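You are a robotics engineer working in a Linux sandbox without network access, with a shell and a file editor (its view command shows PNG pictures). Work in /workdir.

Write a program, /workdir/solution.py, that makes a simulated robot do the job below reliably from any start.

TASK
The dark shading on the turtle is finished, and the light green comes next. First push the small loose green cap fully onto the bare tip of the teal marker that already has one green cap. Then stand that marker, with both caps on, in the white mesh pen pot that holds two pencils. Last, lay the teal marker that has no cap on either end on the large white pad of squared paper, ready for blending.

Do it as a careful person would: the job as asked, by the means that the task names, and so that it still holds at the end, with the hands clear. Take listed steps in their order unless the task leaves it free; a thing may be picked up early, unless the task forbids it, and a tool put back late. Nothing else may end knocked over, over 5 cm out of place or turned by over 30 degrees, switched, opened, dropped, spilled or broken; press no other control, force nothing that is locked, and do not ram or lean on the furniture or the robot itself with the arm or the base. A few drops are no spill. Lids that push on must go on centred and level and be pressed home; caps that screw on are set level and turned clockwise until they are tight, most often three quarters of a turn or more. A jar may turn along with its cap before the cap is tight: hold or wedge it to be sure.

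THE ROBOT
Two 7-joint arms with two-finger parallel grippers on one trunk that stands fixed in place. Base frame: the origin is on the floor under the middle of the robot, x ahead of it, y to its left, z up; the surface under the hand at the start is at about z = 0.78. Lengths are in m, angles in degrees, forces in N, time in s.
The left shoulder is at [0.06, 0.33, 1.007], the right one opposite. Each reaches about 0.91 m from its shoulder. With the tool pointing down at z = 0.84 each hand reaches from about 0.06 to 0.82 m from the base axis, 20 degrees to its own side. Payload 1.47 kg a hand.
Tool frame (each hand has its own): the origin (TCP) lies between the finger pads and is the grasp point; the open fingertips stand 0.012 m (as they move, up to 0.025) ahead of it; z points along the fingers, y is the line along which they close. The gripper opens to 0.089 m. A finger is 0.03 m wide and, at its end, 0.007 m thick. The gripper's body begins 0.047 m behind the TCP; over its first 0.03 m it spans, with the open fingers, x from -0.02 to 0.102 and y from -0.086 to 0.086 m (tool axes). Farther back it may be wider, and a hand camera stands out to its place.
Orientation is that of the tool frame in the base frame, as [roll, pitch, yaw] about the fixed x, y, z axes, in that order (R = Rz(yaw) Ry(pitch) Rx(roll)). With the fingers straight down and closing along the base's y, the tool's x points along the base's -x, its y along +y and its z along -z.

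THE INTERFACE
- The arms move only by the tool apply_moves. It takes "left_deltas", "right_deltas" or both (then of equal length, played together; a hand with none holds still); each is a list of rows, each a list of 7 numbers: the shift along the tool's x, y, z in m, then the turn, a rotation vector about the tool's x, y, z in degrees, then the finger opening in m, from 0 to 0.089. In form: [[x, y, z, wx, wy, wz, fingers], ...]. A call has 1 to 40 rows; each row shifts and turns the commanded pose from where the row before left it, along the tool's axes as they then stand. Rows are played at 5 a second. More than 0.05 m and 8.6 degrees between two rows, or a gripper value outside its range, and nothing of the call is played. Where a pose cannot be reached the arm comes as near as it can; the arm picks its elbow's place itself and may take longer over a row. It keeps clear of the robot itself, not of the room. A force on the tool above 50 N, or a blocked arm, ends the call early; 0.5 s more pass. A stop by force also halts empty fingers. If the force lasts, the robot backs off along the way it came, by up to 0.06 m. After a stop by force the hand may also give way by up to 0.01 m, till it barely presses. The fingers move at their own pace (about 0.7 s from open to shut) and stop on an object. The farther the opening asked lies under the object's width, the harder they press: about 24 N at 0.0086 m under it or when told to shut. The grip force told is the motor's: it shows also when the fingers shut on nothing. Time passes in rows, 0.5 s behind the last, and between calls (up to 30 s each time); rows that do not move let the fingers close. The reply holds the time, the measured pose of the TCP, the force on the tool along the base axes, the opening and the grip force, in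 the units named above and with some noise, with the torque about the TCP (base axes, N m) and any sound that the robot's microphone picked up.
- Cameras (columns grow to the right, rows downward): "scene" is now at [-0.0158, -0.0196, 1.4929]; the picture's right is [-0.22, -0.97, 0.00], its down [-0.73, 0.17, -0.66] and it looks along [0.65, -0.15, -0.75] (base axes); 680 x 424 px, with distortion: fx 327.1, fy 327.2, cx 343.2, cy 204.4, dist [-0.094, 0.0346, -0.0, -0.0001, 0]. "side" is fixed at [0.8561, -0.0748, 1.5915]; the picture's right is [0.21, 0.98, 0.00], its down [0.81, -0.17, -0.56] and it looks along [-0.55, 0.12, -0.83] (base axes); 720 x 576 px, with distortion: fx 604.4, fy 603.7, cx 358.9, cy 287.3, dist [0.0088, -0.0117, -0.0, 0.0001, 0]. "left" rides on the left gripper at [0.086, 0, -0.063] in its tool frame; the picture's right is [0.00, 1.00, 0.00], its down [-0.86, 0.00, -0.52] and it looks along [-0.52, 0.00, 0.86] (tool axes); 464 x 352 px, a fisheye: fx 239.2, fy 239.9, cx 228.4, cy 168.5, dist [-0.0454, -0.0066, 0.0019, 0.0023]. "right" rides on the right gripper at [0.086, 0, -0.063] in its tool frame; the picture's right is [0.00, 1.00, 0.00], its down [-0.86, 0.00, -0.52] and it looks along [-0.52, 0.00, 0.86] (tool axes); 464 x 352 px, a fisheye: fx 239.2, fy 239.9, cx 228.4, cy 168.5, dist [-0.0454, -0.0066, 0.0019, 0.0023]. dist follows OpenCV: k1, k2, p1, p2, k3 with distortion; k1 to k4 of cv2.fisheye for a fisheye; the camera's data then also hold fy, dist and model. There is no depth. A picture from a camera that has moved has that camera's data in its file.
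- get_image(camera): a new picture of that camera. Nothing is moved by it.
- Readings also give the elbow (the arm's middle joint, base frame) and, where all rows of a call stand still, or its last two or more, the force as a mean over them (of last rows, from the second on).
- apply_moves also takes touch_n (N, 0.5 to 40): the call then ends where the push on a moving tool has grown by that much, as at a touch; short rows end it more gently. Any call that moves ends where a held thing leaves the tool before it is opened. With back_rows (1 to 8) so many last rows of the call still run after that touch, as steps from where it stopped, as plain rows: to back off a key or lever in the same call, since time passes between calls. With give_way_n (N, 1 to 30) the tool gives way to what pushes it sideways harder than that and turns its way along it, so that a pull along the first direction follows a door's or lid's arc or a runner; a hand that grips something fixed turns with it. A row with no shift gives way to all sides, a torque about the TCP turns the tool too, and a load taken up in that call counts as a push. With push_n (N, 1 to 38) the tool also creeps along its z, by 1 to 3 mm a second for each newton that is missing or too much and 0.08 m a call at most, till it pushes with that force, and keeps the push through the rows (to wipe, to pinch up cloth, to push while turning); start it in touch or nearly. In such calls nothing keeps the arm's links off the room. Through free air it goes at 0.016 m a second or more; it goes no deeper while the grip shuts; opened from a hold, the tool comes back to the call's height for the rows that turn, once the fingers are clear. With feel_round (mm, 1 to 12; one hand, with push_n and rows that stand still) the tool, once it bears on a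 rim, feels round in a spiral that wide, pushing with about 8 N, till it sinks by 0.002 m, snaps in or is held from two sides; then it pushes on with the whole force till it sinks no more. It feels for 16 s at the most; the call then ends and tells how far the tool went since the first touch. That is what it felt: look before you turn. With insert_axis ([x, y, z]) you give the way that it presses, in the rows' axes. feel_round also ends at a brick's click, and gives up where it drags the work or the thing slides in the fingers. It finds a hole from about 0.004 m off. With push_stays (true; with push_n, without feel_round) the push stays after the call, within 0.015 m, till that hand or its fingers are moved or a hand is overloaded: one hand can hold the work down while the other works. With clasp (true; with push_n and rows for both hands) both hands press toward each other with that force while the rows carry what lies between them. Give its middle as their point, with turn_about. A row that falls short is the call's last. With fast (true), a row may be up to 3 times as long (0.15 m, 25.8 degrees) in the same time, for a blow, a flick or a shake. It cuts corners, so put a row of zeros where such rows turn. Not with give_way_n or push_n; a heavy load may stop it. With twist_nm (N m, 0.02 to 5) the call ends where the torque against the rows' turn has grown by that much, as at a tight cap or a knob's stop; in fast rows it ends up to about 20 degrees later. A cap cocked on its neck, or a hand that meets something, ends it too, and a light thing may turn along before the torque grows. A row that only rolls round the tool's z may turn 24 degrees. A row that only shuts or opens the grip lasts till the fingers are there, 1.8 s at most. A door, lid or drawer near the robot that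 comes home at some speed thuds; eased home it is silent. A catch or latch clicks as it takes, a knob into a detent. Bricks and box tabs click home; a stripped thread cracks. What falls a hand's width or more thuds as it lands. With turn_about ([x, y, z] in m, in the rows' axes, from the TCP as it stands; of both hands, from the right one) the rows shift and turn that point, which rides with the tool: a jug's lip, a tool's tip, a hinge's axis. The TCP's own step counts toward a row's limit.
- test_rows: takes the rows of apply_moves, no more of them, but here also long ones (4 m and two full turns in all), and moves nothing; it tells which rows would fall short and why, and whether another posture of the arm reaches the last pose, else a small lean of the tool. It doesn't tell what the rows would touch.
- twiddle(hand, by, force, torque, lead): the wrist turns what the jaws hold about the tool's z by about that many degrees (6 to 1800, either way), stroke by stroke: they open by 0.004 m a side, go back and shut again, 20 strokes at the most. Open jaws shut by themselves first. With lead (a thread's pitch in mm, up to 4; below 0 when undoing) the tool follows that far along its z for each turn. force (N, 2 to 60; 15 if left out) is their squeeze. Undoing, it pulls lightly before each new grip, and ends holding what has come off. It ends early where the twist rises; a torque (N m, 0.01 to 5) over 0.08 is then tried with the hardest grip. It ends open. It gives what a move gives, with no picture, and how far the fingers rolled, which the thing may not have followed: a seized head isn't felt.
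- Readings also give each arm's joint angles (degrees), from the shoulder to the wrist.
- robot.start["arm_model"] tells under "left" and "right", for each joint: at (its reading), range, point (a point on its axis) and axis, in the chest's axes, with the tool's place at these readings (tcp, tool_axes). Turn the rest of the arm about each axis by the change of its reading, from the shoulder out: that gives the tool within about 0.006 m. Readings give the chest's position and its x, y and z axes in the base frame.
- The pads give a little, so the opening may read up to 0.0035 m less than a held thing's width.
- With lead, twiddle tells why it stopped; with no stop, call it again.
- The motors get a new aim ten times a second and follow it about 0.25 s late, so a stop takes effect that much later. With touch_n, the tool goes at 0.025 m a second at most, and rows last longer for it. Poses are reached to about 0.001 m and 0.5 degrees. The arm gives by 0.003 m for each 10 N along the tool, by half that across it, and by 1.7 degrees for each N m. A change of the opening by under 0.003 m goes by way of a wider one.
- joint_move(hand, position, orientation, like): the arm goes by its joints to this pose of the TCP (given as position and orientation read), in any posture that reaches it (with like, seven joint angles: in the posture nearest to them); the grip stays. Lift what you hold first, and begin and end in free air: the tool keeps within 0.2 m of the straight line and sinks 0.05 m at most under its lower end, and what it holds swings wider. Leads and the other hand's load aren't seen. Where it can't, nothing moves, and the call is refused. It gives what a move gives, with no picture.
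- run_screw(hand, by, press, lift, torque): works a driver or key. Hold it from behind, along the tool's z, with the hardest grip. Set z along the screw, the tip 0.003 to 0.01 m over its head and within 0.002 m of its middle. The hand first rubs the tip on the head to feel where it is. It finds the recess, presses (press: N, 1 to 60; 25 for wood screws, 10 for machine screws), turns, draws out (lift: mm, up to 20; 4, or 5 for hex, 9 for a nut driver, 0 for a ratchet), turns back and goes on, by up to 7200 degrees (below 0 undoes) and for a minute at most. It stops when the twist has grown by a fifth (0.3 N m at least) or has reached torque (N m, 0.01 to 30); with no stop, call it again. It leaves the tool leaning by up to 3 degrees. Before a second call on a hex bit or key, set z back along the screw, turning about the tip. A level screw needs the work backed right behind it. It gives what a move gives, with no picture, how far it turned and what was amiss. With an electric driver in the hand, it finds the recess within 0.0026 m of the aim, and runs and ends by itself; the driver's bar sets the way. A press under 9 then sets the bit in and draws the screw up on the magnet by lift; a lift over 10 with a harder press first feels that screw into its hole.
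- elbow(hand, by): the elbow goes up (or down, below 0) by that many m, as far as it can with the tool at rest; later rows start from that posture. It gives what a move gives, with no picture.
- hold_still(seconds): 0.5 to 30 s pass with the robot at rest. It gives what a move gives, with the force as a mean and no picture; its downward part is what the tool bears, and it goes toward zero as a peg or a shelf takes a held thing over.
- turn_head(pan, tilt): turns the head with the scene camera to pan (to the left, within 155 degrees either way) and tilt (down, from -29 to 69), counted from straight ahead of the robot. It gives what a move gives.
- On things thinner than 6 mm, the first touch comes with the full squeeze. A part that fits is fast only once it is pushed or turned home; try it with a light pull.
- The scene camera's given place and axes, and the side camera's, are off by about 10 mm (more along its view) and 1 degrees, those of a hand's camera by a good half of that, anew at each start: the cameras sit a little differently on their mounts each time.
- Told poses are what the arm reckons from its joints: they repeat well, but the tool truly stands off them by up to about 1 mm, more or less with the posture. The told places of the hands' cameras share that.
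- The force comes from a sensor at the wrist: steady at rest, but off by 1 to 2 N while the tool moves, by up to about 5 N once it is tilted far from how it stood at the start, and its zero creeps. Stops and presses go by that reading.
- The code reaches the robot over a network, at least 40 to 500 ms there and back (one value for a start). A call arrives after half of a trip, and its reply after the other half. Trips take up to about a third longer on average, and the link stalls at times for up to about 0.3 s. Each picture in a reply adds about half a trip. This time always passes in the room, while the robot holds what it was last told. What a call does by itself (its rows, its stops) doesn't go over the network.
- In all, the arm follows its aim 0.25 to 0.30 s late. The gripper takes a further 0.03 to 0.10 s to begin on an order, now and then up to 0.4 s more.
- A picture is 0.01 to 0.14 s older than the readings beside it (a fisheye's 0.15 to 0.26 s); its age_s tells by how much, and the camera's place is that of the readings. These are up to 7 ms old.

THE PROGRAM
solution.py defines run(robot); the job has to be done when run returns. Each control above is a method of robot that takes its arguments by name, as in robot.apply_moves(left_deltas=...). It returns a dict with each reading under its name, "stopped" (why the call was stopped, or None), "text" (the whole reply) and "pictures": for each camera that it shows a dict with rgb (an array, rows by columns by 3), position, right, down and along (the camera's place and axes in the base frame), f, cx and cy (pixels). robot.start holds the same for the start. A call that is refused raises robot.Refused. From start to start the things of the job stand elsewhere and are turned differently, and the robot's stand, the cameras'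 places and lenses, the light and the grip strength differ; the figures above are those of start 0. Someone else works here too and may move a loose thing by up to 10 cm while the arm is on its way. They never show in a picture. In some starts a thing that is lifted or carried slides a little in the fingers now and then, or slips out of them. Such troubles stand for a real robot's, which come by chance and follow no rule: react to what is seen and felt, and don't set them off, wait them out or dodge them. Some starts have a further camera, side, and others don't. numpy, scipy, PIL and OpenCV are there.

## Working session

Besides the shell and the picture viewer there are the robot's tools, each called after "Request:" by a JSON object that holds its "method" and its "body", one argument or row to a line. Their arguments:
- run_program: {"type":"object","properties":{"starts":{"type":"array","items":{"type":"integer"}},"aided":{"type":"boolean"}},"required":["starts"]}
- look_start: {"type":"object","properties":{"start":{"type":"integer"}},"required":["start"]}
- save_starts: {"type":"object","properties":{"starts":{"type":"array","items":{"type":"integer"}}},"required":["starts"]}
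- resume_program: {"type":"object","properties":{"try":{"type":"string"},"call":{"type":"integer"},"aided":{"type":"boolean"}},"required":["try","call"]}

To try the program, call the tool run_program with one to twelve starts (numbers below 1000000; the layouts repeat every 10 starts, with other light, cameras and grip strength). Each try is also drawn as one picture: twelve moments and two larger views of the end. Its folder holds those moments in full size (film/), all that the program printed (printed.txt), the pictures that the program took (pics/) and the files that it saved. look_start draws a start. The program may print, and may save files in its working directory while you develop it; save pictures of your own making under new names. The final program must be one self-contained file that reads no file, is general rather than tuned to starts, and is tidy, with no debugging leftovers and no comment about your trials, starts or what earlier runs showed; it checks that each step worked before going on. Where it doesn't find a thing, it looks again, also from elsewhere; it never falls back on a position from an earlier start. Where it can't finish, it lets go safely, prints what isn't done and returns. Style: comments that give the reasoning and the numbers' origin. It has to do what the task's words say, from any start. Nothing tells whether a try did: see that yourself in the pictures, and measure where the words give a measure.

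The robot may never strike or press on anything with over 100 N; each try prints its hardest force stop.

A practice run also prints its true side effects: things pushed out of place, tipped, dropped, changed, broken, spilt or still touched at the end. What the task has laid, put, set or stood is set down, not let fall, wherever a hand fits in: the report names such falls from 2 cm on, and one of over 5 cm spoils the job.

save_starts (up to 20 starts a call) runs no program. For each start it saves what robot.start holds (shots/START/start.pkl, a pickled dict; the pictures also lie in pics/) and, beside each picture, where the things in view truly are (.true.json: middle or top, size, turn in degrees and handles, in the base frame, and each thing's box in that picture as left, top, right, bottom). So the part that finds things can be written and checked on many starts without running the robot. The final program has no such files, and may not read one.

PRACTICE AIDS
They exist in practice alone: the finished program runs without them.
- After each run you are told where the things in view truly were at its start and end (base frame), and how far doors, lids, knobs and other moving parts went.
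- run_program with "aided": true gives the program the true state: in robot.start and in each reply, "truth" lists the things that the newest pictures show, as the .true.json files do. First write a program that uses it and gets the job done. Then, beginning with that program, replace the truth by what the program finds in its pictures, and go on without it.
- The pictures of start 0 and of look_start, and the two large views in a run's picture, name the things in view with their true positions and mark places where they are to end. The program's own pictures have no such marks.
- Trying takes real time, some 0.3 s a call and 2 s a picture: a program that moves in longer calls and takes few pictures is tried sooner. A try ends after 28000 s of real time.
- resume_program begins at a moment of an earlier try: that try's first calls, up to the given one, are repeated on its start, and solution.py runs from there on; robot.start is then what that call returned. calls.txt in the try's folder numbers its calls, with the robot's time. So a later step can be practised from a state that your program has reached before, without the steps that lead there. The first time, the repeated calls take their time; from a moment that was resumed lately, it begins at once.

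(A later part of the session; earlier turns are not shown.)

Request:
{"method": "run_program", "body": {
  "starts": [116,118,126,113,110,117]
}}

```text
start 116: the program ran to its end; ended at 216 s after 92 calls; force stops 0; side effects: none; picture: runs/020_start116/film.png
truly, at the start (base frame, m): dark green marker middle [0.672, 0.228, 0.786], turned -126.0 degrees; pen pot top [0.438, -0.35, 0.784], turned 109.0 degrees; light green marker middle [0.41, 0.165, 0.786], turned 0.0 degrees; grid paper pad middle [0.647, -0.05, 0.782], turned -2.0 degrees; pencil middle [0.437, -0.333, 0.857], turned 110.0 degrees; pencil middle [0.427, -0.336, 0.857], turned 109.0 degrees; spray button middle [0.58, 0.625, 0.892], slid to -0.0 (shut 0.0, open 0.006); pen pot middle [0.438, -0.35, 0.829], turned 109.0 degrees; stamp cleaner spray middle [0.58, 0.625, 0.83], turned -90.0 degrees; dark green brush tip cap middle [0.47, -0.03, 0.797], turned -90.0 degrees; white card panel middle [0.598, -0.245, 0.78], its own corners [[0.53, -0.2, 0.78], [0.533, -0.295, 0.78], [0.666, -0.29, 0.78], [0.663, -0.195, 0.78]], 100% lying open; green card strip middle [0.59, -0.36, 0.78], its own corners [[0.538, -0.325, 0.78], [0.533, -0.385, 0.78], [0.642, -0.395, 0.78], [0.647, -0.335, 0.78]], 100% lying open; stamp scrubber middle [0.575, 0.49, 0.786], turned -88.0 degrees; gift box lid middle [0.575, 0.79, 0.816], turned -84.0 degrees; turtle card strip middle [0.614, -0.055, 0.784], its own corners [[0.547, -0.142, 0.784], [0.719, -0.022, 0.784], [0.681, 0.032, 0.784], [0.509, -0.087, 0.784]], 100% lying open; gift box middle [0.575, 0.79, 0.8], turned -84.0 degrees
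truly, at the end (base frame, m): dark green marker middle [0.415, -0.358, 0.878], turned -159.0 degrees; pen pot top [0.438, -0.35, 0.784], turned 109.0 degrees; light green marker middle [0.677, -0.081, 0.79], turned -57.0 degrees; grid paper pad middle [0.647, -0.05, 0.782], turned -2.0 degrees; dark green brush tip cap middle [0.415, -0.358, 0.925], turned -159.0 degrees; spray button middle [0.58, 0.625, 0.892], slid to -0.0 (shut 0.0, open 0.006); pencil middle [0.427, -0.336, 0.857], turned 109.0 degrees; pencil middle [0.437, -0.333, 0.857], turned 110.0 degrees; dark green fine tip cap middle [0.415, -0.358, 0.801], turned 21.0 degrees; pen pot middle [0.438, -0.35, 0.829], turned 109.0 degrees; stamp cleaner spray middle [0.58, 0.625, 0.83], turned -90.0 degrees; dotted embossing plate middle [0.575, -0.525, 0.783], turned -88.0 degrees; stamp scrubber middle [0.575, 0.49, 0.786], turned -88.0 degrees; gift box lid middle [0.575, 0.79, 0.816], turned -84.0 degrees; gift box middle [0.575, 0.79, 0.8], turned -84.0 degrees
truly, parts that move: spray button slides from 0 (shut) to 6 (open) mm: -0 at the start, -0 to -0 on the way, -0 at the end; square punch ram slides from 0 (shut) to 8 (open) mm: -0 at the start, -0 to -0 on the way, -0 at the end; square punch lever turns from 0 (shut) to 20 (open) degrees: -0 at the start, -0 to -0 on the way, -0 at the end; turtle stamp case lid turns from 0 (shut) to 178 (open) degrees: -0 at the start, -0 to -0 on the way, -0 at the end
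The job is done.

start 118: the program ran to its end; ended at 243 s after 94 calls; force stops 0; side effects: none; picture: runs/020_start118/film.png
truly, at the start (base frame, m): dark green marker middle [0.722, 0.178, 0.786], turned -126.0 degrees; pen pot top [0.497, -0.145, 0.784], turned 6.0 degrees; light green marker middle [0.46, 0.115, 0.786], turned 0.0 degrees; grid paper pad middle [0.696, -0.008, 0.782], turned -92.0 degrees; pencil middle [0.514, -0.149, 0.857], turned 6.0 degrees; pencil middle [0.513, -0.138, 0.857], turned 6.0 degrees; white card panel middle [0.648, -0.295, 0.78], its own corners [[0.58, -0.25, 0.78], [0.583, -0.345, 0.78], [0.716, -0.34, 0.78], [0.713, -0.245, 0.78]], 100% lying open; pen pot middle [0.497, -0.145, 0.829], turned 6.0 degrees; green card strip middle [0.64, -0.41, 0.78], its own corners [[0.588, -0.375, 0.78], [0.583, -0.435, 0.78], [0.692, -0.445, 0.78], [0.697, -0.385, 0.78]], 100% lying open; dark green brush tip cap middle [0.52, -0.08, 0.797], turned -90.0 degrees; square punch ram middle [0.828, -0.3, 0.814], slid to -0.0 (shut 0.0, open 0.008); square punch lever middle [0.854, -0.3, 0.833], turned to -0.0 degrees (shut 0.0, open 20.0); spray button middle [0.63, 0.575, 0.892], slid to -0.0 (shut 0.0, open 0.006); square punch middle [0.855, -0.3, 0.803], turned -90.0 degrees; stamp cleaner spray middle [0.63, 0.575, 0.83], turned -90.0 degrees; gift box lid middle [0.625, 0.74, 0.816], turned -84.0 degrees
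truly, at the end (base frame, m): dark green marker middle [0.496, -0.14, 0.878], turned 105.0 degrees; pen pot top [0.502, -0.143, 0.784], turned 4.0 degrees; light green marker middle [0.652, -0.013, 0.79], turned 33.0 degrees; grid paper pad middle [0.696, -0.008, 0.782], turned -92.0 degrees; spray button middle [0.63, 0.575, 0.892], slid to -0.0 (shut 0.0, open 0.006); stamp cleaner spray middle [0.63, 0.575, 0.83], turned -90.0 degrees; dotted embossing plate middle [0.625, -0.575, 0.783], turned -88.0 degrees; gift box lid middle [0.625, 0.74, 0.816], turned -84.0 degrees; stamp scrubber middle [0.625, 0.44, 0.786], turned -88.0 degrees; gift box middle [0.625, 0.74, 0.8], turned -84.0 degrees
truly, parts that move: square punch ram slides from 0 (shut) to 8 (open) mm: -0 at the start, -0 to -0 on the way, -0 at the end; square punch lever turns from 0 (shut) to 20 (open) degrees: -0 at the start, -0 to -0 on the way, -0 at the end; spray button slides from 0 (shut) to 6 (open) mm: -0 at the start, -0 to -0 on the way, -0 at the end; turtle stamp case lid turns from 0 (shut) to 178 (open) degrees: -0 at the start, -0 to -0 on the way, -0 at the end
The job is done.

start 126: the program ran to its end; ended at 227 s after 91 calls; force stops 0; side effects: none; picture: runs/020_start126/film.png
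truly, at the start (base frame, m): dark green marker middle [0.672, 0.228, 0.786], turned -126.0 degrees; pen pot top [0.438, -0.35, 0.784], turned 109.0 degrees; light green marker middle [0.41, 0.165, 0.786], turned 0.0 degrees; grid paper pad middle [0.647, -0.05, 0.782], turned -2.0 degrees; pencil middle [0.437, -0.333, 0.857], turned 110.0 degrees; pencil middle [0.427, -0.336, 0.857], turned 109.0 degrees; pen pot middle [0.438, -0.35, 0.829], turned 109.0 degrees; white card panel middle [0.598, -0.245, 0.78], its own corners [[0.53, -0.2, 0.78], [0.533, -0.295, 0.78], [0.666, -0.29, 0.78], [0.663, -0.195, 0.78]], 100% lying open; green card strip middle [0.59, -0.36, 0.78], its own corners [[0.538, -0.325, 0.78], [0.533, -0.385, 0.78], [0.642, -0.395, 0.78], [0.647, -0.335, 0.78]], 100% lying open; spray button middle [0.58, 0.625, 0.892], slid to -0.0 (shut 0.0, open 0.006); square punch ram middle [0.778, -0.25, 0.814], slid to -0.0 (shut 0.0, open 0.008); square punch lever middle [0.804, -0.25, 0.833], turned to -0.0 degrees (shut 0.0, open 20.0); stamp cleaner spray middle [0.58, 0.625, 0.83], turned -90.0 degrees; dotted embossing plate middle [0.575, -0.525, 0.783], turned -88.0 degrees; turtle card strip middle [0.614, -0.055, 0.784], its own corners [[0.547, -0.142, 0.784], [0.719, -0.022, 0.784], [0.681, 0.032, 0.784], [0.509, -0.087, 0.784]], 100% lying open; square punch middle [0.805, -0.25, 0.803], turned -90.0 degrees
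truly, at the end (base frame, m): dark green marker middle [0.415, -0.358, 0.878], turned -161.0 degrees; pen pot top [0.438, -0.35, 0.784], turned 109.0 degrees; light green marker middle [0.679, -0.076, 0.79], turned -57.0 degrees; grid paper pad middle [0.647, -0.05, 0.782], turned -2.0 degrees; dark green brush tip cap middle [0.415, -0.358, 0.925], turned -162.0 degrees; spray button middle [0.58, 0.625, 0.892], slid to -0.0 (shut 0.0, open 0.006); pencil middle [0.427, -0.336, 0.857], turned 109.0 degrees; pencil middle [0.437, -0.333, 0.857], turned 110.0 degrees; pen pot middle [0.438, -0.35, 0.829], turned 109.0 degrees; dark green fine tip cap middle [0.415, -0.358, 0.801], turned 19.0 degrees; stamp cleaner spray middle [0.58, 0.625, 0.83], turned -90.0 degrees; dotted embossing plate middle [0.575, -0.525, 0.783], turned -88.0 degrees; stamp scrubber middle [0.575, 0.49, 0.786], turned -88.0 degrees; gift box lid middle [0.575, 0.79, 0.816], turned -84.0 degrees; gift box middle [0.575, 0.79, 0.8], turned -84.0 degrees
truly, parts that move: spray button slides from 0 (shut) to 6 (open) mm: -0 at the start, -0 to -0 on the way, -0 at the end; square punch ram slides from 0 (shut) to 8 (open) mm: -0 at the start, -0 to -0 on the way, -0 at the end; square punch lever turns from 0 (shut) to 20 (open) degrees: -0 at the start, -0 to -0 on the way, -0 at the end; turtle stamp case lid turns from 0 (shut) to 178 (open) degrees: -0 at the start, -0 to -0 on the way, -0 at the end
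The job is done.

start 113: the program ran to its end; ended at 208 s after 95 calls; force stops 0; side effects: none; picture: runs/020_start113/film.png
truly, at the start (base frame, m): dark green marker middle [0.671, 0.278, 0.786], turned -126.0 degrees; pen pot top [0.467, -0.246, 0.784], turned -1.0 degrees; light green marker middle [0.41, 0.215, 0.786], turned 0.0 degrees; grid paper pad middle [0.604, 0.0, 0.782], turned -3.0 degrees; pencil middle [0.484, -0.241, 0.857], turned -2.0 degrees; pencil middle [0.483, -0.252, 0.857], turned -1.0 degrees; pen pot middle [0.467, -0.246, 0.829], turned -1.0 degrees; dark green brush tip cap middle [0.47, 0.02, 0.797], turned -90.0 degrees; white card panel middle [0.598, -0.195, 0.78], its own corners [[0.53, -0.15, 0.78], [0.533, -0.245, 0.78], [0.666, -0.24, 0.78], [0.663, -0.145, 0.78]], 100% lying open; spray button middle [0.58, 0.675, 0.892], slid to -0.0 (shut 0.0, open 0.006); turtle card strip middle [0.571, -0.004, 0.784], its own corners [[0.503, -0.09, 0.784], [0.676, 0.027, 0.784], [0.639, 0.082, 0.784], [0.466, -0.035, 0.784]], 100% lying open; stamp cleaner spray middle [0.58, 0.675, 0.83], turned -90.0 degrees; green card strip middle [0.59, -0.31, 0.78], its own corners [[0.538, -0.275, 0.78], [0.533, -0.335, 0.78], [0.642, -0.345, 0.78], [0.647, -0.285, 0.78]], 100% lying open; stamp scrubber middle [0.575, 0.54, 0.786], turned -88.0 degrees; square punch ram middle [0.778, -0.2, 0.814], slid to -0.0 (shut 0.0, open 0.008); gift box lid middle [0.575, 0.84, 0.816], turned -84.0 degrees
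truly, at the end (base frame, m): dark green marker middle [0.468, -0.217, 0.878], turned 91.0 degrees; pen pot top [0.467, -0.245, 0.784], turned -1.0 degrees; light green marker middle [0.633, -0.028, 0.79], turned -54.0 degrees; grid paper pad middle [0.604, 0.0, 0.782], turned -3.0 degrees; spray button middle [0.58, 0.675, 0.892], slid to -0.0 (shut 0.0, open 0.006); stamp cleaner spray middle [0.58, 0.675, 0.83], turned -90.0 degrees; stamp scrubber middle [0.575, 0.54, 0.786], turned -88.0 degrees; dotted embossing plate middle [0.575, -0.475, 0.783], turned -88.0 degrees; dark green brush tip cap middle [0.468, -0.217, 0.925], turned 179.0 degrees; pencil middle [0.484, -0.251, 0.857], turned -1.0 degrees; pencil middle [0.484, -0.241, 0.857], turned -2.0 degrees; pen pot middle [0.467, -0.245, 0.829], turned -1.0 degrees; gift box lid middle [0.575, 0.84, 0.816], turned -84.0 degrees
truly, parts that move: spray button slides from 0 (shut) to 6 (open) mm: -0 at the start, -0 to -0 on the way, -0 at the end; square punch ram slides from 0 (shut) to 8 (open) mm: -0 at the start, -0 to -0 on the way, -0 at the end; square punch lever turns from 0 (shut) to 20 (open) degrees: -0 at the start, -0 to -0 on the way, -0 at the end; turtle stamp case lid turns from 0 (shut) to 178 (open) degrees: -0 at the start, -0 to -0 on the way, -0 at the end
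The job is done.

start 110: the program ran to its end; ended at 223 s after 88 calls; force stops 0; side effects: none; picture: runs/020_start110/film.png
truly, at the start (base frame, m): dark green marker middle [0.622, 0.178, 0.786], turned -126.0 degrees; pen pot top [0.315, -0.197, 0.784], turned -129.0 degrees; light green marker middle [0.36, 0.115, 0.786], turned 0.0 degrees; grid paper pad middle [0.543, -0.082, 0.782], turned 90.0 degrees; white card panel middle [0.548, -0.295, 0.78], its own corners [[0.48, -0.25, 0.78], [0.483, -0.345, 0.78], [0.616, -0.34, 0.78], [0.613, -0.245, 0.78]], 100% lying open; pencil middle [0.308, -0.213, 0.857], turned -129.0 degrees; pencil middle [0.3, -0.207, 0.857], turned -129.0 degrees; pen pot middle [0.315, -0.197, 0.829], turned -129.0 degrees; turtle card strip middle [0.549, -0.115, 0.784], its own corners [[0.638, -0.178, 0.784], [0.512, -0.012, 0.784], [0.459, -0.051, 0.784], [0.585, -0.218, 0.784]], 100% lying open; dark green fine tip cap middle [0.559, 0.222, 0.787], turned 54.0 degrees; dark green brush tip cap middle [0.42, -0.08, 0.797], turned -90.0 degrees; green card strip middle [0.54, -0.41, 0.78], its own corners [[0.488, -0.375, 0.78], [0.483, -0.435, 0.78], [0.592, -0.445, 0.78], [0.597, -0.385, 0.78]], 100% lying open; square punch ram middle [0.728, -0.3, 0.814], slid to -0.0 (shut 0.0, open 0.008); square punch lever middle [0.754, -0.3, 0.833], turned to -0.0 degrees (shut 0.0, open 20.0); square punch middle [0.755, -0.3, 0.803], turned -90.0 degrees; thanks stamp middle [0.645, 0.335, 0.789], turned -82.0 degrees
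truly, at the end (base frame, m): dark green marker middle [0.295, -0.181, 0.878], turned -38.0 degrees; pen pot top [0.315, -0.197, 0.784], turned -129.0 degrees; light green marker middle [0.571, -0.052, 0.79], turned 34.0 degrees; grid paper pad middle [0.543, -0.082, 0.782], turned 90.0 degrees; spray button middle [0.53, 0.575, 0.892], slid to -0.0 (shut 0.0, open 0.006); stamp cleaner spray middle [0.53, 0.575, 0.83], turned -90.0 degrees; dotted embossing plate middle [0.525, -0.575, 0.783], turned -88.0 degrees; gift box lid middle [0.525, 0.74, 0.816], turned -84.0 degrees; stamp scrubber middle [0.525, 0.44, 0.786], turned -88.0 degrees; gift box middle [0.525, 0.74, 0.8], turned -84.0 degrees; green card strip middle [0.54, -0.41, 0.78], its own corners [[0.488, -0.375, 0.78], [0.483, -0.435, 0.78], [0.592, -0.445, 0.78], [0.597, -0.385, 0.78]], 100% lying open; dark green brush tip cap middle [0.295, -0.181, 0.925], turned -129.0 degrees; pencil middle [0.308, -0.213, 0.857], turned -129.0 degrees; pencil middle [0.3, -0.207, 0.857], turned -129.0 degrees; star stamp middle [0.645, 0.505, 0.789], turned -70.0 degrees; pen pot middle [0.315, -0.197, 0.829], turned -129.0 degrees
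truly, parts that move: square punch ram slides from 0 (shut) to 8 (open) mm: -0 at the start, -0 to -0 on the way, -0 at the end; square punch lever turns from 0 (shut) to 20 (open) degrees: -0 at the start, -0 to -0 on the way, -0 at the end; spray button slides from 0 (shut) to 6 (open) mm: -0 at the start, -0 to -0 on the way, -0 at the end; turtle stamp case lid turns from 0 (shut) to 178 (open) degrees: -0 at the start, -0 to -0 on the way, -0 at the end
The job is done.

start 117: the program ran to its end; ended at 198 s after 89 calls; force stops 0; side effects: none; picture: runs/020_start117/film.png
truly, at the start (base frame, m): dark green marker middle [0.622, 0.178, 0.786], turned -126.0 degrees; pen pot top [0.367, -0.356, 0.784], turned -31.0 degrees; light green marker middle [0.36, 0.115, 0.786], turned 0.0 degrees; grid paper pad middle [0.553, -0.065, 0.782], turned 76.0 degrees; pencil middle [0.384, -0.36, 0.857], turned -31.0 degrees; pencil middle [0.378, -0.369, 0.857], turned -31.0 degrees; dark green fine tip cap middle [0.559, 0.222, 0.787], turned 54.0 degrees; pen pot middle [0.367, -0.356, 0.829], turned -31.0 degrees; dark green brush tip cap middle [0.42, -0.08, 0.797], turned -90.0 degrees; white card panel middle [0.548, -0.295, 0.78], its own corners [[0.48, -0.25, 0.78], [0.483, -0.345, 0.78], [0.616, -0.34, 0.78], [0.613, -0.245, 0.78]], 100% lying open; turtle card strip middle [0.551, -0.098, 0.784], its own corners [[0.622, -0.181, 0.784], [0.54, 0.011, 0.784], [0.479, -0.015, 0.784], [0.562, -0.207, 0.784]], 100% lying open; thanks stamp middle [0.645, 0.335, 0.789], turned -82.0 degrees; stamp scrubber middle [0.525, 0.44, 0.786], turned -88.0 degrees; green card strip middle [0.54, -0.41, 0.78], its own corners [[0.488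, -0.375, 0.78], [0.483, -0.435, 0.78], [0.592, -0.445, 0.78], [0.597, -0.385, 0.78]], 100% lying open; turtle stamp middle [0.744, 0.071, 0.789], turned -40.0 degrees; flower stamp middle [0.65, 0.425, 0.789], turned -100.0 degrees
truly, at the end (base frame, m): dark green marker middle [0.38, -0.333, 0.878], turned -120.0 degrees; pen pot top [0.367, -0.356, 0.784], turned -31.0 degrees; light green marker middle [0.585, -0.038, 0.79], turned 22.0 degrees; grid paper pad middle [0.553, -0.065, 0.782], turned 76.0 degrees; spray button middle [0.53, 0.575, 0.892], slid to -0.0 (shut 0.0, open 0.006); dark green brush tip cap middle [0.38, -0.333, 0.925], turned 150.0 degrees; pencil middle [0.378, -0.369, 0.857], turned -31.0 degrees; pencil middle [0.384, -0.36, 0.857], turned -31.0 degrees; stamp cleaner spray middle [0.53, 0.575, 0.83], turned -90.0 degrees; pen pot middle [0.367, -0.356, 0.829], turned -31.0 degrees; dotted embossing plate middle [0.525, -0.575, 0.783], turned -88.0 degrees; dark green fine tip cap middle [0.38, -0.333, 0.801], turned 60.0 degrees; gift box lid middle [0.525, 0.74, 0.816], turned -84.0 degrees; stamp scrubber middle [0.525, 0.44, 0.786], turned -88.0 degrees; gift box middle [0.525, 0.74, 0.8], turned -84.0 degrees; green card strip middle [0.54, -0.41, 0.78], its own corners [[0.488, -0.375, 0.78], [0.483, -0.435, 0.78], [0.592, -0.445, 0.78], [0.597, -0.385, 0.78]], 100% lying open
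truly, parts that move: spray button slides from 0 (shut) to 6 (open) mm: -0 at the start, -0 to -0 on the way, -0 at the end; square punch ram slides from 0 (shut) to 8 (open) mm: -0 at the start, -0 to -0 on the way, -0 at the end; square punch lever turns from 0 (shut) to 20 (open) degrees: -0 at the start, -0 to -0 on the way, -0 at the end; turtle stamp case lid turns from 0 (shut) to 178 (open) degrees: -0 at the start, -0 to -0 on the way, -0 at the end
The job is done.
```

```bash
cd /workdir && cat dev/brief.sh; cat runs/020_start118/printed.txt | tail; cat runs/020_start118/trace.txt | cut -c1-220 | tail -120
```

```text
#!/bin/bash
# usage: brief.sh RUN  -> only the notable lines of each start
cd /workdir
for d in $(ls -d runs/$1_start* | sort -V); do echo "== $d"; grep -E "PRINT|!!|^[0-9]+ t[0-9]+ x |False \[|untangle|still_there|meeting|Error|Traceback|stands_in|cpu[0-9][0-9]" $d/trace.txt | grep -v "snap stopped in row 2" | grep -v "job is done" | cut -c1-${2:-150}; done
The job is done.
3 t15 withdraw left
5 t24 withdraw right
6 t24 clue M [(0.42, 0.0), (0.26, 0.0)] ['[724.0,206.0]', '[472.0,121.0]'] true 
6 t24 clue B [(0.55, -0.0), (0.55, -0.0)] ['[471.0,115.0]', '[471.0,113.0]'] true 
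6 t24 clue C [(1.09, 0.0), (1.09, 0.0)] ['[540.0,-71.0]', '[541.0,-71.0]'] true 
6 t24 clue pot [(0.52, 0.0)] ['[508.0,-137.0]'] true 
6 t24 clue pad [(0.75, 0.0), (0.44, 0.0)] ['[714.0,2.0]', '[716.0,29.0]'] true 
18 t43 ready 0.7802 cpu7.5
20 t51 sight pot True [(0.7,0.0)] [497.0,-146.0,829.0]   
22 t54 sight B True [(0.73,-0.0),(0.71,0.0)] [461.0,103.0,787.0]   
24 t62 withdraw left
26 t64 sight C True [(0.95,0.0),(0.3,0.0)] [519.0,-80.0,798.0]   
28 t69 sight M True [(0.77,0.0),(0.25,0.0)] [709.0,187.0,787.0]   
30 t76 sight M True [(0.93,0.38),(0.93,0.38)] [708.0,188.0,787.0]   
32 t83 feel left 3 False left 0.9  [0.0, -0.1, -0.1]
34 t85 fingers left 0 0.0136
36 t90 withdraw left
38 t99 sight C True [(0.94,0.45),(0.93,0.46)] [520.0,-80.0,798.0]   
38 t99 sight pot True [(0.58,0.35)] [497.0,-146.0,829.0]   
40 t106 feel right 3 False left 1.0  [0.0, 0.1, 0.2]
42 t108 fingers right 0 0.0131
43 t110 meeting left ('[597.0,100.0,930.0]', [0.48, -0.84, 0.26]) cpu0.7
49 t123 hold  M slid[-1.3,-0.7,1.1] 2.5d  C slid[0.2,0.5,-0.2] 3.3d  | miss[3.4,-0.2,61.1] 4.1d
52 t126 hold  M slid[0.4,0.1,-1.5] 0.5d  C slid[-0.3,1.0,0.3] -0.8d  | miss[2.6,-0.0,33.8] 0.9d
55 t128 hold  M slid[0.0,0.2,0.1] -0.3d  C slid[0.0,0.1,0.4] 0.3d  | miss[-0.4,0.8,35.6] 0.8d
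57 t134 feel right 3 True left 20.8 gap [0.2,-0.1,17.9] [0.8, -1.4, 0.9]
58 t149 !! snap stopped in row 2 (right hand): it sank and bears again, or is held from two sides; the com 
59 t151 fingers left 0.025 0.0253
62 t153 hold  M slid[0.6,-0.5,-0.1] -3.0d 
63 t159 withdraw left
65 t164 hold  M slid[3.0,-0.4,-4.9] -4.7d 
66 t164 sight pot True [(0.49,0.32)] [497.0,-146.0,829.0]   
69 t180 feel right 2.5 True left 12.6  [0.2, -0.1, 0.8]
70 t181 fingers right 0.025 0.0253
73 t186 sight pot True [(0.6,0.0)] [502.0,-144.0,829.0]   
73 t186 stands_in True 
76 t192 sight pad True [(0.86,0.0),(0.49,0.0)] [696.0,-7.0,784.0]   
78 t200 sight B True [(0.81,0.31),(0.78,0.31)] [460.0,101.0,787.0]   
80 t208 feel right 3 False left 0.8  [0.0, -0.1, 0.2]
82 t210 fingers right 0 0.0131
85 t215 hold  B slid[0.4,0.1,-1.8] 2.4d 
86 t215 sight pad True [(0.84,0.43),(0.42,0.24)] [696.0,-7.0,784.0]   
86 t215 sight pot True [(0.4,0.29)] [501.0,-144.0,829.0]  unclear 
89 t229 feel right 2.5 True left 11.0  [-0.2, -0.4, 0.4]
90 t230 fingers right 0.025 0.0253
93 t235 sight pad True [(0.81,0.0),(0.48,0.0)] [696.0,-7.0,784.0]   
93 t235 sight B True [(0.8,0.0),(0.79,0.0)] [659.0,-25.0,794.0]   
93 t235 lies_on True [[5.0,-78.0,10.0],[-77.0,40.0,10.0]]
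93 t235 withdraw left
94 t243 withdraw right
94 t243 PRINT The job is done.
```

View /workdir/runs/020_start118/film.png

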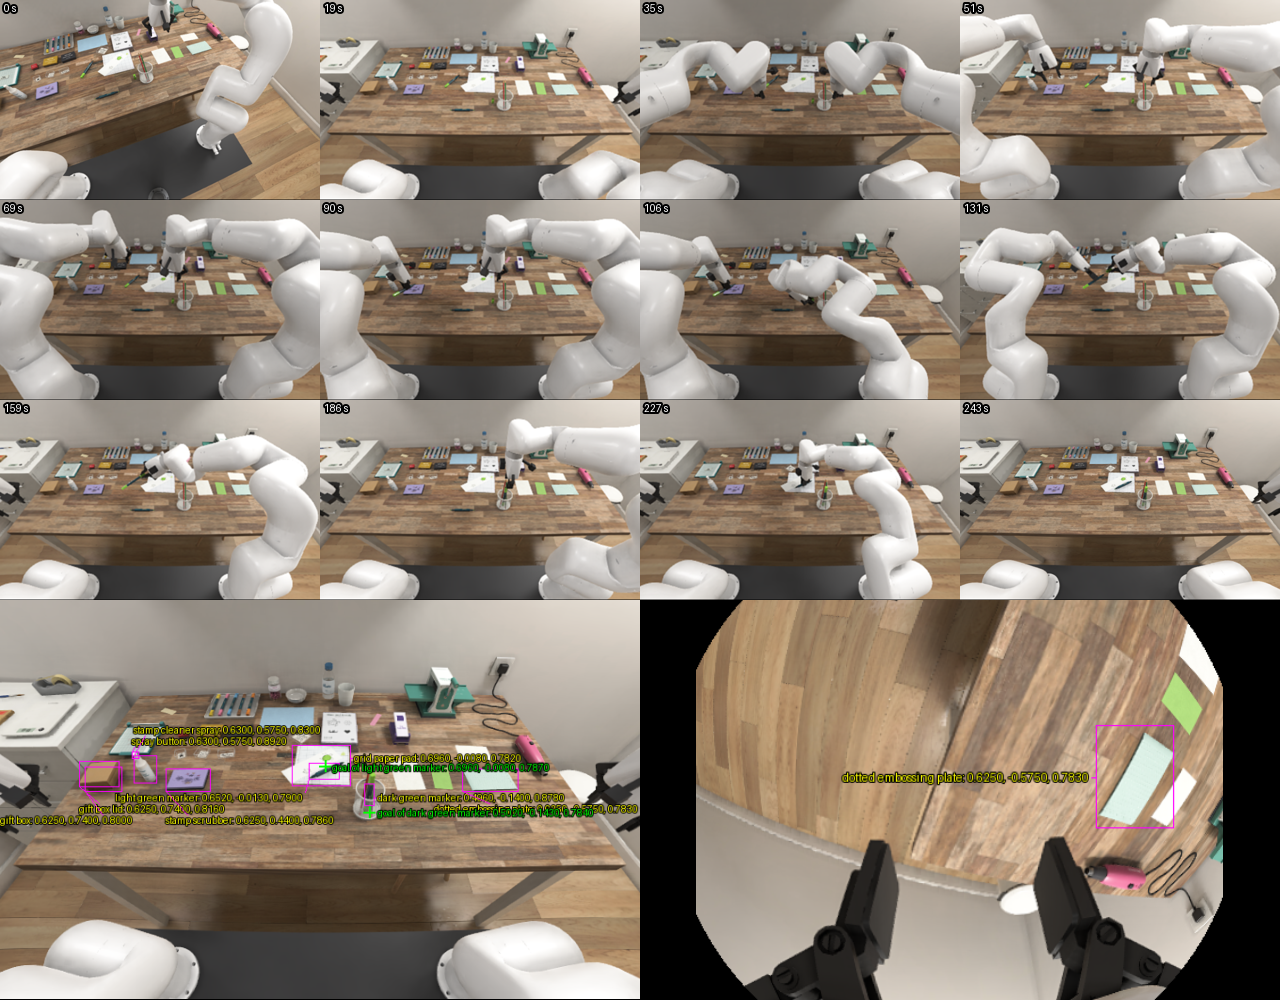

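```bash
cd /workdir && cat dev/pics.py dev/replay.py dev/show.py; ls runs/020_start118/pics | tr '\n' ' '; python dev/show.py 020_start118 58 73 | cut -c1-260
```

```text
import pickle,sys,cv2,numpy as np
# usage: pics.py out scale cols run:i,i,... ...
out,sc,cols=sys.argv[1],float(sys.argv[2]),int(sys.argv[3]); ims=[]
for a in sys.argv[4:]:
    run,idx=a.split(':'); L=pickle.load(open(f'/workdir/runs/{run}/log.pkl','rb'))
    P=[i for i,x in enumerate(L) if x[0]=='get_image']
    for i in idx.split(','):
        i=P[int(i[1:])] if i[0]=='p' else int(i)
        (cam,p),=L[i][2]['pictures'].items()
        im=cv2.resize(np.ascontiguousarray(np.asarray(p['rgb'])[...,::-1]),None,fx=sc,fy=sc,interpolation=cv2.INTER_CUBIC if sc>1 else cv2.INTER_AREA)
        cv2.putText(im,f'{run} {i} {cam}',(4,14),0,0.45,(0,255,255),1); ims.append(im)
H=max(i.shape[0] for i in ims);W=max(i.shape[1] for i in ims)
M=np.zeros((H*((len(ims)+cols-1)//cols),W*cols,3),np.uint8)
for k,i in enumerate(ims): M[k//cols*H:k//cols*H+i.shape[0],k%cols*W:k%cols*W+i.shape[1]]=i
cv2.imwrite(out,M)
"""Offline replay of a logged run with the version that made it; records every view with context.
usage: replay.py VERSION RUN...   -> dev/rec/RUN.pkl"""
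import sys,pickle,importlib.util,os,copy,numpy as np
ver=sys.argv[1]
spec=importlib.util.spec_from_file_location('solution',f'/workdir/dev/sol_{ver}.py'); S=importlib.util.module_from_spec(spec); sys.modules['solution']=S; spec.loader.exec_module(S)
class End(BaseException): pass
class Fake:
    class Refused(Exception): pass
    def __init__(s,L): s.L=L; s.i=0; s.start=L[0][2]
    def __getattr__(s,n):
        def g(**kw):
            s.i+=1
            if s.i>=len(s.L) or s.L[s.i][0]!=n: raise End()
            return s.L[s.i][2]
        return g
os.makedirs('/workdir/dev/rec',exist_ok=True)
S._print=lambda *a:None
look=S.Rig.look
for run in sys.argv[2:]:
    L=pickle.load(open(f'/workdir/runs/{run}/log.pkl','rb')); F=Fake(L); S._L=S._Log(F); rec=[]
    def look2(s,hand,loads=False):
        v=look(s,hand,loads)
        if hand.tint is not None:
            rec.append(dict(i=F.i,hand=hand.name,pic=L[F.i][2]['pictures'][hand.name],mount=hand.mount,tint=hand.tint,screens=v.screens,loads=loads,table=s.table,truth=L[F.i][2].get('truth'),true=dict(S._L.true),known=dict(S._L.known),
              hands={h.name:dict(pose=h.pose,joints=h.joints,load=h.load and S._key(h.load),hold=h.hold,parts=h.load and h.load.parts) for h in s.hands},caller=sys._getframe(1).f_code.co_name,
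              things={S._key(t):t.pose for t in s.things}))
        return v
    S.Rig.look=look2
    try: S._run(S._L)
    except End: pass
    print(run,F.i,len(L),len(rec)); pickle.dump(rec,open(f'/workdir/dev/rec/{run}.pkl','wb'))
import pickle,sys,numpy as np
L=pickle.load(open(f'/workdir/runs/{sys.argv[1]}/log.pkl','rb'))
a=int(sys.argv[2]) if len(sys.argv)>2 else 0; b=int(sys.argv[3]) if len(sys.argv)>3 else len(L)
for i,(n,kw,r) in list(enumerate(L))[a:b]:
    if n=='get_image': print(i,'pic',kw['camera']); continue
    s=f"{i} {n[:5]} t{r['time_s']}"
    for h in('left','right'):
        if h+'_deltas' in kw or kw.get('hand')==h:
            s+=f" | {h[0]} n{len(kw.get(h+'_deltas',[]))} p{r[h+'_position']} q{np.round(r[h+'_joint angles']).astype(int).tolist()} w{r[h+'_gripper_width']} F{r.get(h+'_mean force',r[h+'_ft_force'])}"
    print(s.replace(', ',','),{k:v for k,v in kw.items() if k in('touch_n',)} or '',r.get('heard',''),(r['stopped'] or '')[:170])
000_left.json 000_left.png 000_right.json 000_right.png 000_scene.json 000_scene.png 000_side.json 000_side.png 008_scene.json 008_scene.png 010_left.json 010_left.png 012_right.json 012_right.png 015_left.json 015_left.png 016_right.json 016_right.png 018_left.json 018_left.png 019_right.json 019_right.png 022_left.json 022_left.png 023_right.json 023_right.png 026_right.json 026_right.png 028_left.json 028_left.png 033_right.json 033_right.png 036_left.json 036_left.png 039_left.json 039_left.png 043_left.json 043_left.png 050_right.json 050_right.png 054_right.json 054_right.png 063_left.json 063_left.png 064_right.json 064_right.png 066_left.json 066_left.png 067_right.json 067_right.png 069_left.json 069_left.png 070_right.json 070_right.png 078_left.json 078_left.png 079_right.json 079_right.png 083_right.json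 083_right.png 084_right.json 084_right.png 093_right.json 093_right.png 096_right.json 096_right.png 099_right.json 099_right.png 102_right.json 102_right.png 107_right.json 107_right.png 108_right.json 108_right.png 116_right.json 116_right.png 58 apply t149.3 | r n2 p[0.5972,0.0801,0.9461] q[14,25,22,104,58,26,15] w0.0131 F[4.42,-7.52,3.01]  snap stopped in row 2 (right hand): it sank and bears again, or is held from two sides; the commanded pose is now the measured one
59 apply t150.9 | l n3 p[0.5875,0.1562,0.9329] q[23,36,-31,85,57,97,-78] w0.0253 F[-0.3,0.0,-0.58]   
60 apply t153.1 | l n7 p[0.6104,0.2034,0.979] q[15,39,-31,72,56,107,-75] w0.0253 F[-0.1,-0.01,-0.32]   
61 pic left
62 pic right
63 apply t158.8 | l n20 p[0.2985,0.5796,1.0514] q[12,-40,-42,127,-26,85,-131] w0.0605 F[0.0,0.23,0.07]   
64 apply t164.5 | r n24 p[0.4849,-0.1099,1.0522] q[7,15,46,96,-48,101,126] w0.0131 F[-0.05,-0.71,0.37]   
65 pic right
66 pic right
67 apply t166.9 | r n3 p[0.4896,-0.1097,1.0453] q[13,22,44,90,-52,110,132] w0.0131 F[0.4,-0.52,0.16]   
68 apply t175.7 | r n40 p[0.489,-0.1103,0.9656] q[11,27,44,97,-53,102,140] w0.0131 F[0.2,-0.1,-0.2] {'touch_n': 2.5}  
69 apply t179.5 | r n21 p[0.4895,-0.1102,0.9407] q[12,28,43,99,-54,100,142] w0.0131 F[0.2,-0.1,0.8] {'touch_n': 2.5}  stopped in row 15 (right hand): the force on the tool changed by as much as was asked; the commanded pose now lies on the row's line, as far a
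70 apply t181.1 | r n3 p[0.4894,-0.1113,0.9407] q[12,28,43,99,-54,100,142] w0.0253 F[0.12,-0.14,0.1]   
71 apply t183.3 | r n7 p[0.4752,-0.0597,0.9864] q[20,32,43,86,-53,110,140] w0.0253 F[0.06,0.04,0.13]   
72 apply t186.5 | r n11 p[0.4975,-0.1483,0.9907] q[-25,0,48,113,0,67,113] w0.0605 F[-0.02,0.21,0.19]   
```

```bash
cd /workdir && python dev/pics.py /tmp/a.png 1.4 2 020_start118:61,62,65,66,73,20
```

```text
(no output)
```

View /tmp/a.png

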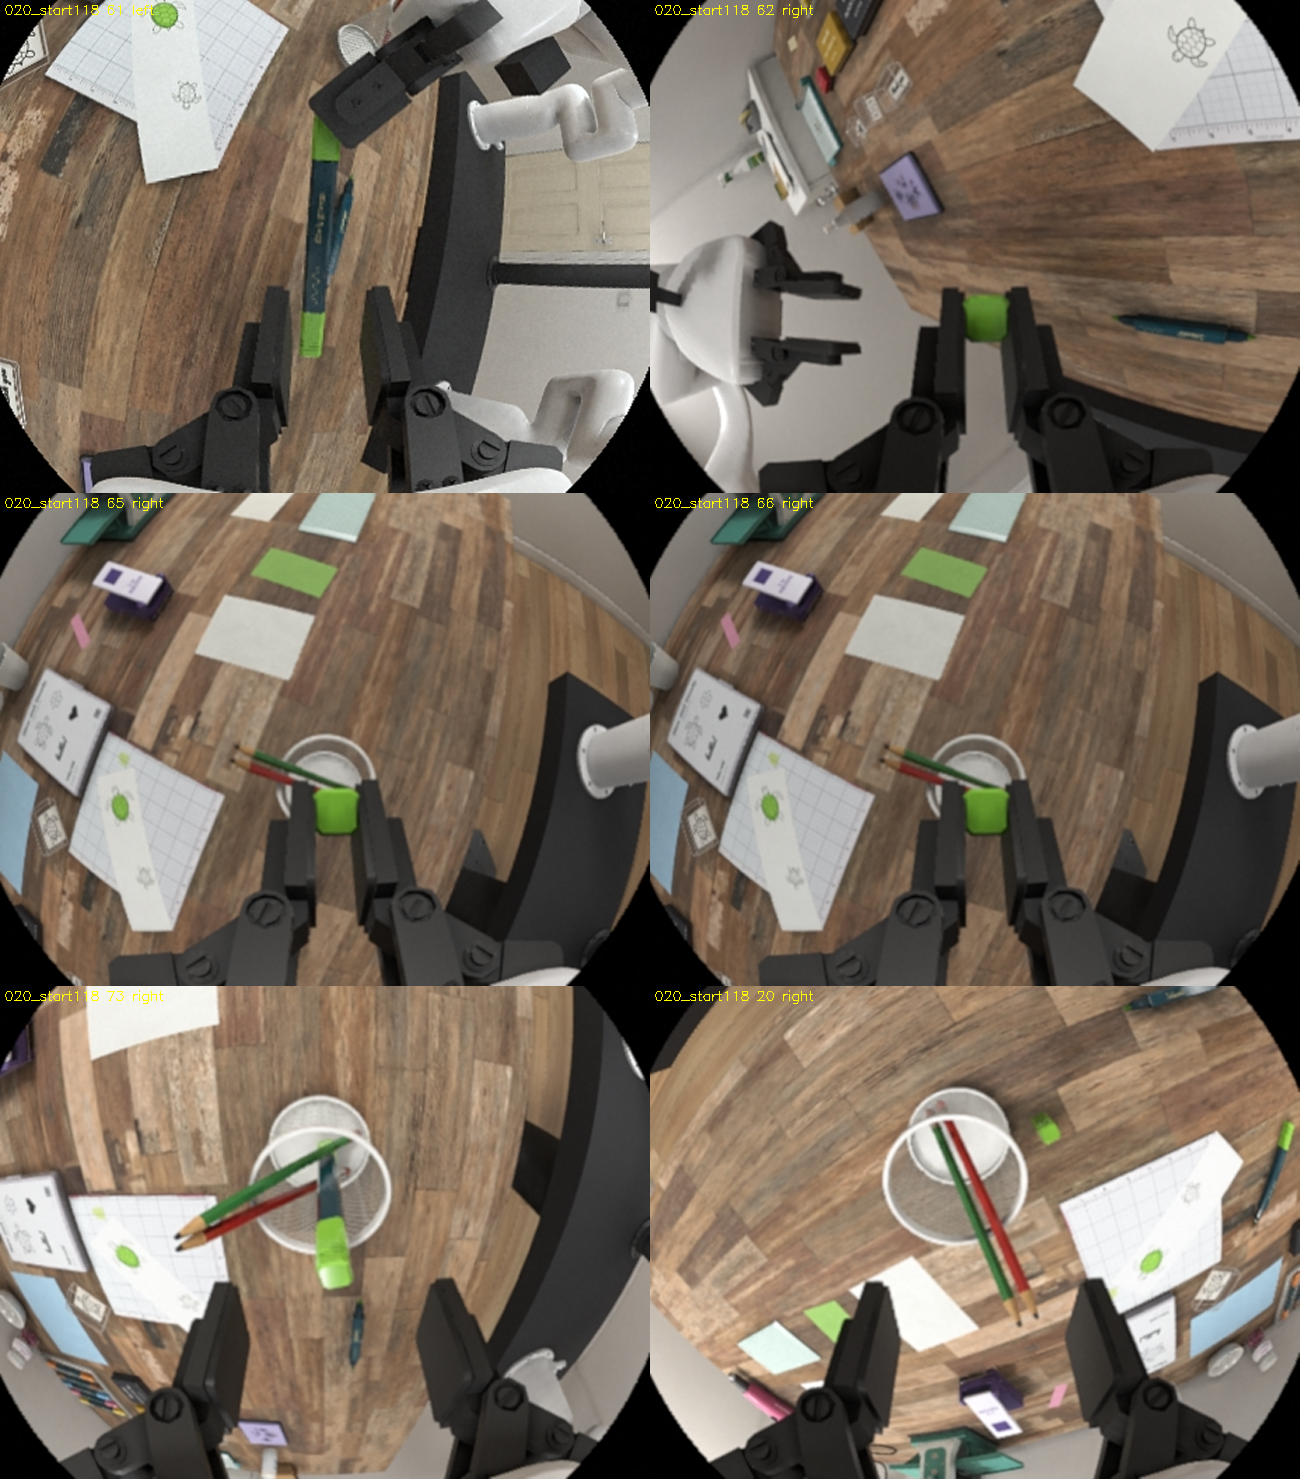

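```bash
cd /workdir && cat dev/trace.py | head -120; for r in 019_start10{0..9} 020_start{110,113,116,117,118,126}; do v=${r:0:3}; (python dev/replay.py $v $r >/dev/null 2>&1 &) ; done; sleep 120; ls -la dev/rec | tail -20; nproc
```

```text
# development only: a trace of what the program saw, beside the truth where a run is aided
import pickle as _pk, time as _time, traceback as _tb
def tdir(t,off=90):
    e=np.radians(90-t['tilt']); return heading(t['yaw']+off)*np.cos(e)+EZ*np.sin(e)
def true_poses(truth):
    T={}
    for t in truth or []:
        if 'centre' in t: T.setdefault(t['name'],[]).append(t)
    out={}
    for k,nm in (('M','dark green marker'),('B','light green marker')):
        if nm in T:
            t=T[nm][0]; c=np.array(t['centre']); a=tdir(t)
            if k=='M' and 'dark green fine tip cap' in T and abs(t['tilt']-90)>1: a=unit(c-T['dark green fine tip cap'][0]['centre'])
            if abs(c[2]-0.786)<0.0006: c[2]=0.7865
            out[k]=frame(c+a*0.0298,a,np.cross(EZ,a) if abs(a[2])<0.99 else heading(t['yaw']))
    if 'dark green brush tip cap' in T:
        t=T['dark green brush tip cap'][0]; a=tdir(t); out['C']=frame(np.array(t['centre'])-a*0.0175+EZ*0.0005*(t['tilt']==0),a,heading(t['yaw']) if abs(a[2])>0.9 else np.cross(EZ,a))
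    if 'pen pot' in T: out['pot']=shift([*T['pen pot'][0]['centre'][:2],0.78])
    if len(T.get('pencil',[]))==2:
        out['pencils']=[]
        for p in T['pencil']:
            d=tdir(dict(yaw=p['yaw'],tilt=90-p['tilt']),0); c=np.array(p['centre']); out['pencils'].append((c-d*0.086,c+d*0.086))
    if 'grid paper pad' in T: t=T['grid paper pad'][0]; out['pad']=shift([*t['centre'][:2],0.784])@turn(EZ,t['yaw'])
    if 'turtle card strip' in T and 'corners' in T['turtle card strip'][0]:
        K=np.array(T['turtle card strip'][0]['corners']); e=max((K[1]-K[0],K[2]-K[1]),key=np.linalg.norm); out['card']=frame(K.mean(0),EZ,np.cross(EZ,e))
    return out

class _Log:
    def __init__(s,r):
        s._r=r; s.start=r.start; s.Refused=r.Refused; s.items=[('start',{},r.start)]; s.t=0; s.true=true_poses(r.start.get('truth')); s.known=dict(s.true); s.lines=[]
    def __getattr__(s,n):
        f=getattr(s._r,n)
        def g(**kw):
            rep=f(**kw); s.items.append((n,kw,rep)); s.t=rep.get('time_s',s.t)
            if n=='get_image': s.true=true_poses(rep.get('truth')); s.known.update(s.true)
            elif n!='elbow' and (rep.get('heard') or (rep.get('stopped') and 'touch_n' not in kw) or 'out of reach' in rep.get('text','')):
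                tx=rep.get('text',''); _tr('!!',rep.get('heard',''),(rep.get('stopped') or '')[:90] if 'touch_n' not in kw else '',tx[tx.find('out of reach'):].split('\n')[0][:160] if 'out of reach' in tx else '')
            return rep
        return g
_L=None
def _tr(*a): _L.lines.append(f"{len(_L.items)-1} t{_L.t:.0f} "+' '.join(str(x) for x in a))
def _key(th): return 'pot' if isinstance(th,Pot) else 'pad' if isinstance(th,Pad) else 'C' if isinstance(th,Cap) else 'B' if 'without' in th.name else 'M'
def _mm(v,d=1): return str(np.round(np.asarray(v)*1e3,d).tolist()).replace(' ','')
def _err(th):
    k=_key(th)
    if k not in _L.true or th.pose is None: return ''
    T=_L.true[k]; a=np.degrees(np.arccos(np.clip(T[:3,2]@th.pose[:3,2],-1,1)))
    return f"err{_mm(apply(th.pose,th.middle)-apply(T,th.middle))} {a:.0f}deg"
def _wrap(cls,name,after):
    f=getattr(cls,name)
    def g(self,*a,**k):
        t=_time.process_time()
        try: r=f(self,*a,**k)
        except Mishap as m:
            if cls is not Job: _tr('x',name,m)
            raise
        after(self,r,_time.process_time()-t,*a,**k); return r
    setattr(cls,name,g)
_loc=locate; _last={}
def locate(thing,*a,**k):
    r=_loc(thing,*a,**k); _last[_key(thing)]=[(round(float(x[0]),2),round(float(x[1]),2)) for x in r[:2]]; return r
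_wrap(Finder,'sight',lambda s,r,t,th,v,near=None:_tr('sight',_key(th),r,str(_last[_key(th)]).replace(' ',''),_mm(apply(th.pose,th.middle),0) if r else ('TRUE '+_mm(_L.true[_key(th)][:3,3],0) if _key(th) in _L.true else ''),_err(th) if r else '','' if th.clear else 'unclear',f'cpu{t:.1f}' if t>1.5 else ''))
_wrap(Finder,'likenesses',lambda s,r,t,th,v:_tr('clue',_key(th),_last[_key(th)],[_mm(x[:2],0) for x in r[:2]],'true',_mm(apply(_L.known[_key(th)],th.middle)[:2],0) if _key(th) in _L.known else ''))
_wrap(Finder,'still_there',lambda s,r,t,*a:None if r else _tr('still_there',r))
_wrap(Finder,'stands_in',lambda s,r,t,m,p:_tr('stands_in',r,_err(m)))
_wrap(Finder,'lies_on',lambda s,r,t,m,p:_tr('lies_on',r,_mm(apply(inverse(p.pose)@m.pose,np.outer(m.ends,EZ)),0)))
_wrap(Finder,'get_ready',lambda s,r,t:_tr('ready',round(s.rig.table,4),f'cpu{t:.1f}'))
_ch=Finder.measure_holds
def _check(self,hands,cameras=None):
    old=[h.hold for h in hands]
    ok=_ch(self,hands,cameras)
    if not ok: _tr('x hold'); return ok
    s=''
    for h,o in zip(hands,old):
        D=h.hold@inverse(o); s+=f" {_key(h.load)} slid{_mm(apply(D,EZ*0.015)-EZ*0.015)} {np.degrees(np.arcsin(D[0,2])):.1f}d {_err(h.load)}"
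    if len(hands)==2:
        D=inverse(hands[0].load.pose)@hands[1].load.pose; s+=f" | miss{_mm(D[:3,3])} {np.degrees(np.arccos(min(1,D[2,2]))):.1f}d"
    _tr('hold',s); return ok
Finder.measure_holds=_check
def _felt(s,r,t,hand,path,force):
    o=s.other(hand); x=''
    if hand.load and o.load: x='gap '+_mm((inverse(o.load.pose)@hand.load.pose)[:3,3])
    _tr('feel',hand.name,force,r,'left',_mm(difference(hand.pose,path[-1])[0]),x,_L.items[-1][2].get(hand.name+'_ft_force'))
_wrap(Rig,'feel',_felt)
_wrap(Rig,'set_fingers',lambda s,r,t,hand,o:_tr('fingers',hand.name,o,hand.width))
_wrap(Rig,'withdraw',lambda s,r,t,hand:_tr('withdraw',hand.name))
_wrap(Rig,'untangle',lambda s,r,t,hand:_tr('untangle',hand.name))
_wrap(Job,'meeting',lambda s,r,t,h,c:_tr('meeting',h.name,r and (_mm(r[0][:3,3],0),np.round(r[0][:3,2],2).tolist()),f'cpu{t:.1f}'))
_print=print
def print(*a): _tr('PRINT',*a); _print(*a)
_run=run
def run(robot):
    global _L
    _L=_Log(robot)
    try: _run(_L)
    except BaseException: _tr(_tb.format_exc()); raise
    finally:
        open('trace.txt','w').write('\n'.join(_L.lines)+'\n'); _pk.dump(_L.items,open('log.pkl','wb'))
-rw-r--r-- 1 agent agent 73872108 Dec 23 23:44 015_start14.pkl
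-rw-r--r-- 1 agent agent 11412307 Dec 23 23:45 015_start15.pkl
-rw-r--r-- 1 agent agent 15378516 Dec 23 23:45 015_start16.pkl
-rw-r--r-- 1 agent agent 13399006 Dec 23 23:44 015_start17.pkl
-rw-r--r-- 1 agent agent 22816623 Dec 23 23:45 015_start18.pkl
-rw-r--r-- 1 agent agent 11410052 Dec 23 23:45 015_start19.pkl
-rw-r--r-- 1 agent agent  1985639 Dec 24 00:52 017_start23.pkl
-rw-r--r-- 1 agent agent  3970637 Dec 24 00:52 017_start30.pkl
-rw-r--r-- 1 agent agent  4463890 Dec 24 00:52 017_start32.pkl
-rw-r--r-- 1 agent agent 11410509 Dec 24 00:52 017_start46.pkl
-rw-r--r-- 1 agent agent 12301322 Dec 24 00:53 019_start100.pkl
-rw-r--r-- 1 agent agent 12301477 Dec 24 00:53 019_start101.pkl
-rw-r--r-- 1 agent agent 13285252 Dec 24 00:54 019_start102.pkl
-rw-r--r-- 1 agent agent 12301322 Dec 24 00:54 019_start103.pkl
-rw-r--r-- 1 agent agent 11317604 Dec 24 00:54 019_start104.pkl
-rw-r--r-- 1 agent agent 11809418 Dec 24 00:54 019_start105.pkl
-rw-r--r-- 1 agent agent 16239247 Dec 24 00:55 019_start106.pkl
-rw-r--r-- 1 agent agent 11317392 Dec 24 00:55 019_start107.pkl
-rw-r--r-- 1 agent agent 11809624 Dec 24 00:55 019_start108.pkl
-rw-r--r-- 1 agent agent 12301540 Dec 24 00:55 019_start109.pkl
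2
```

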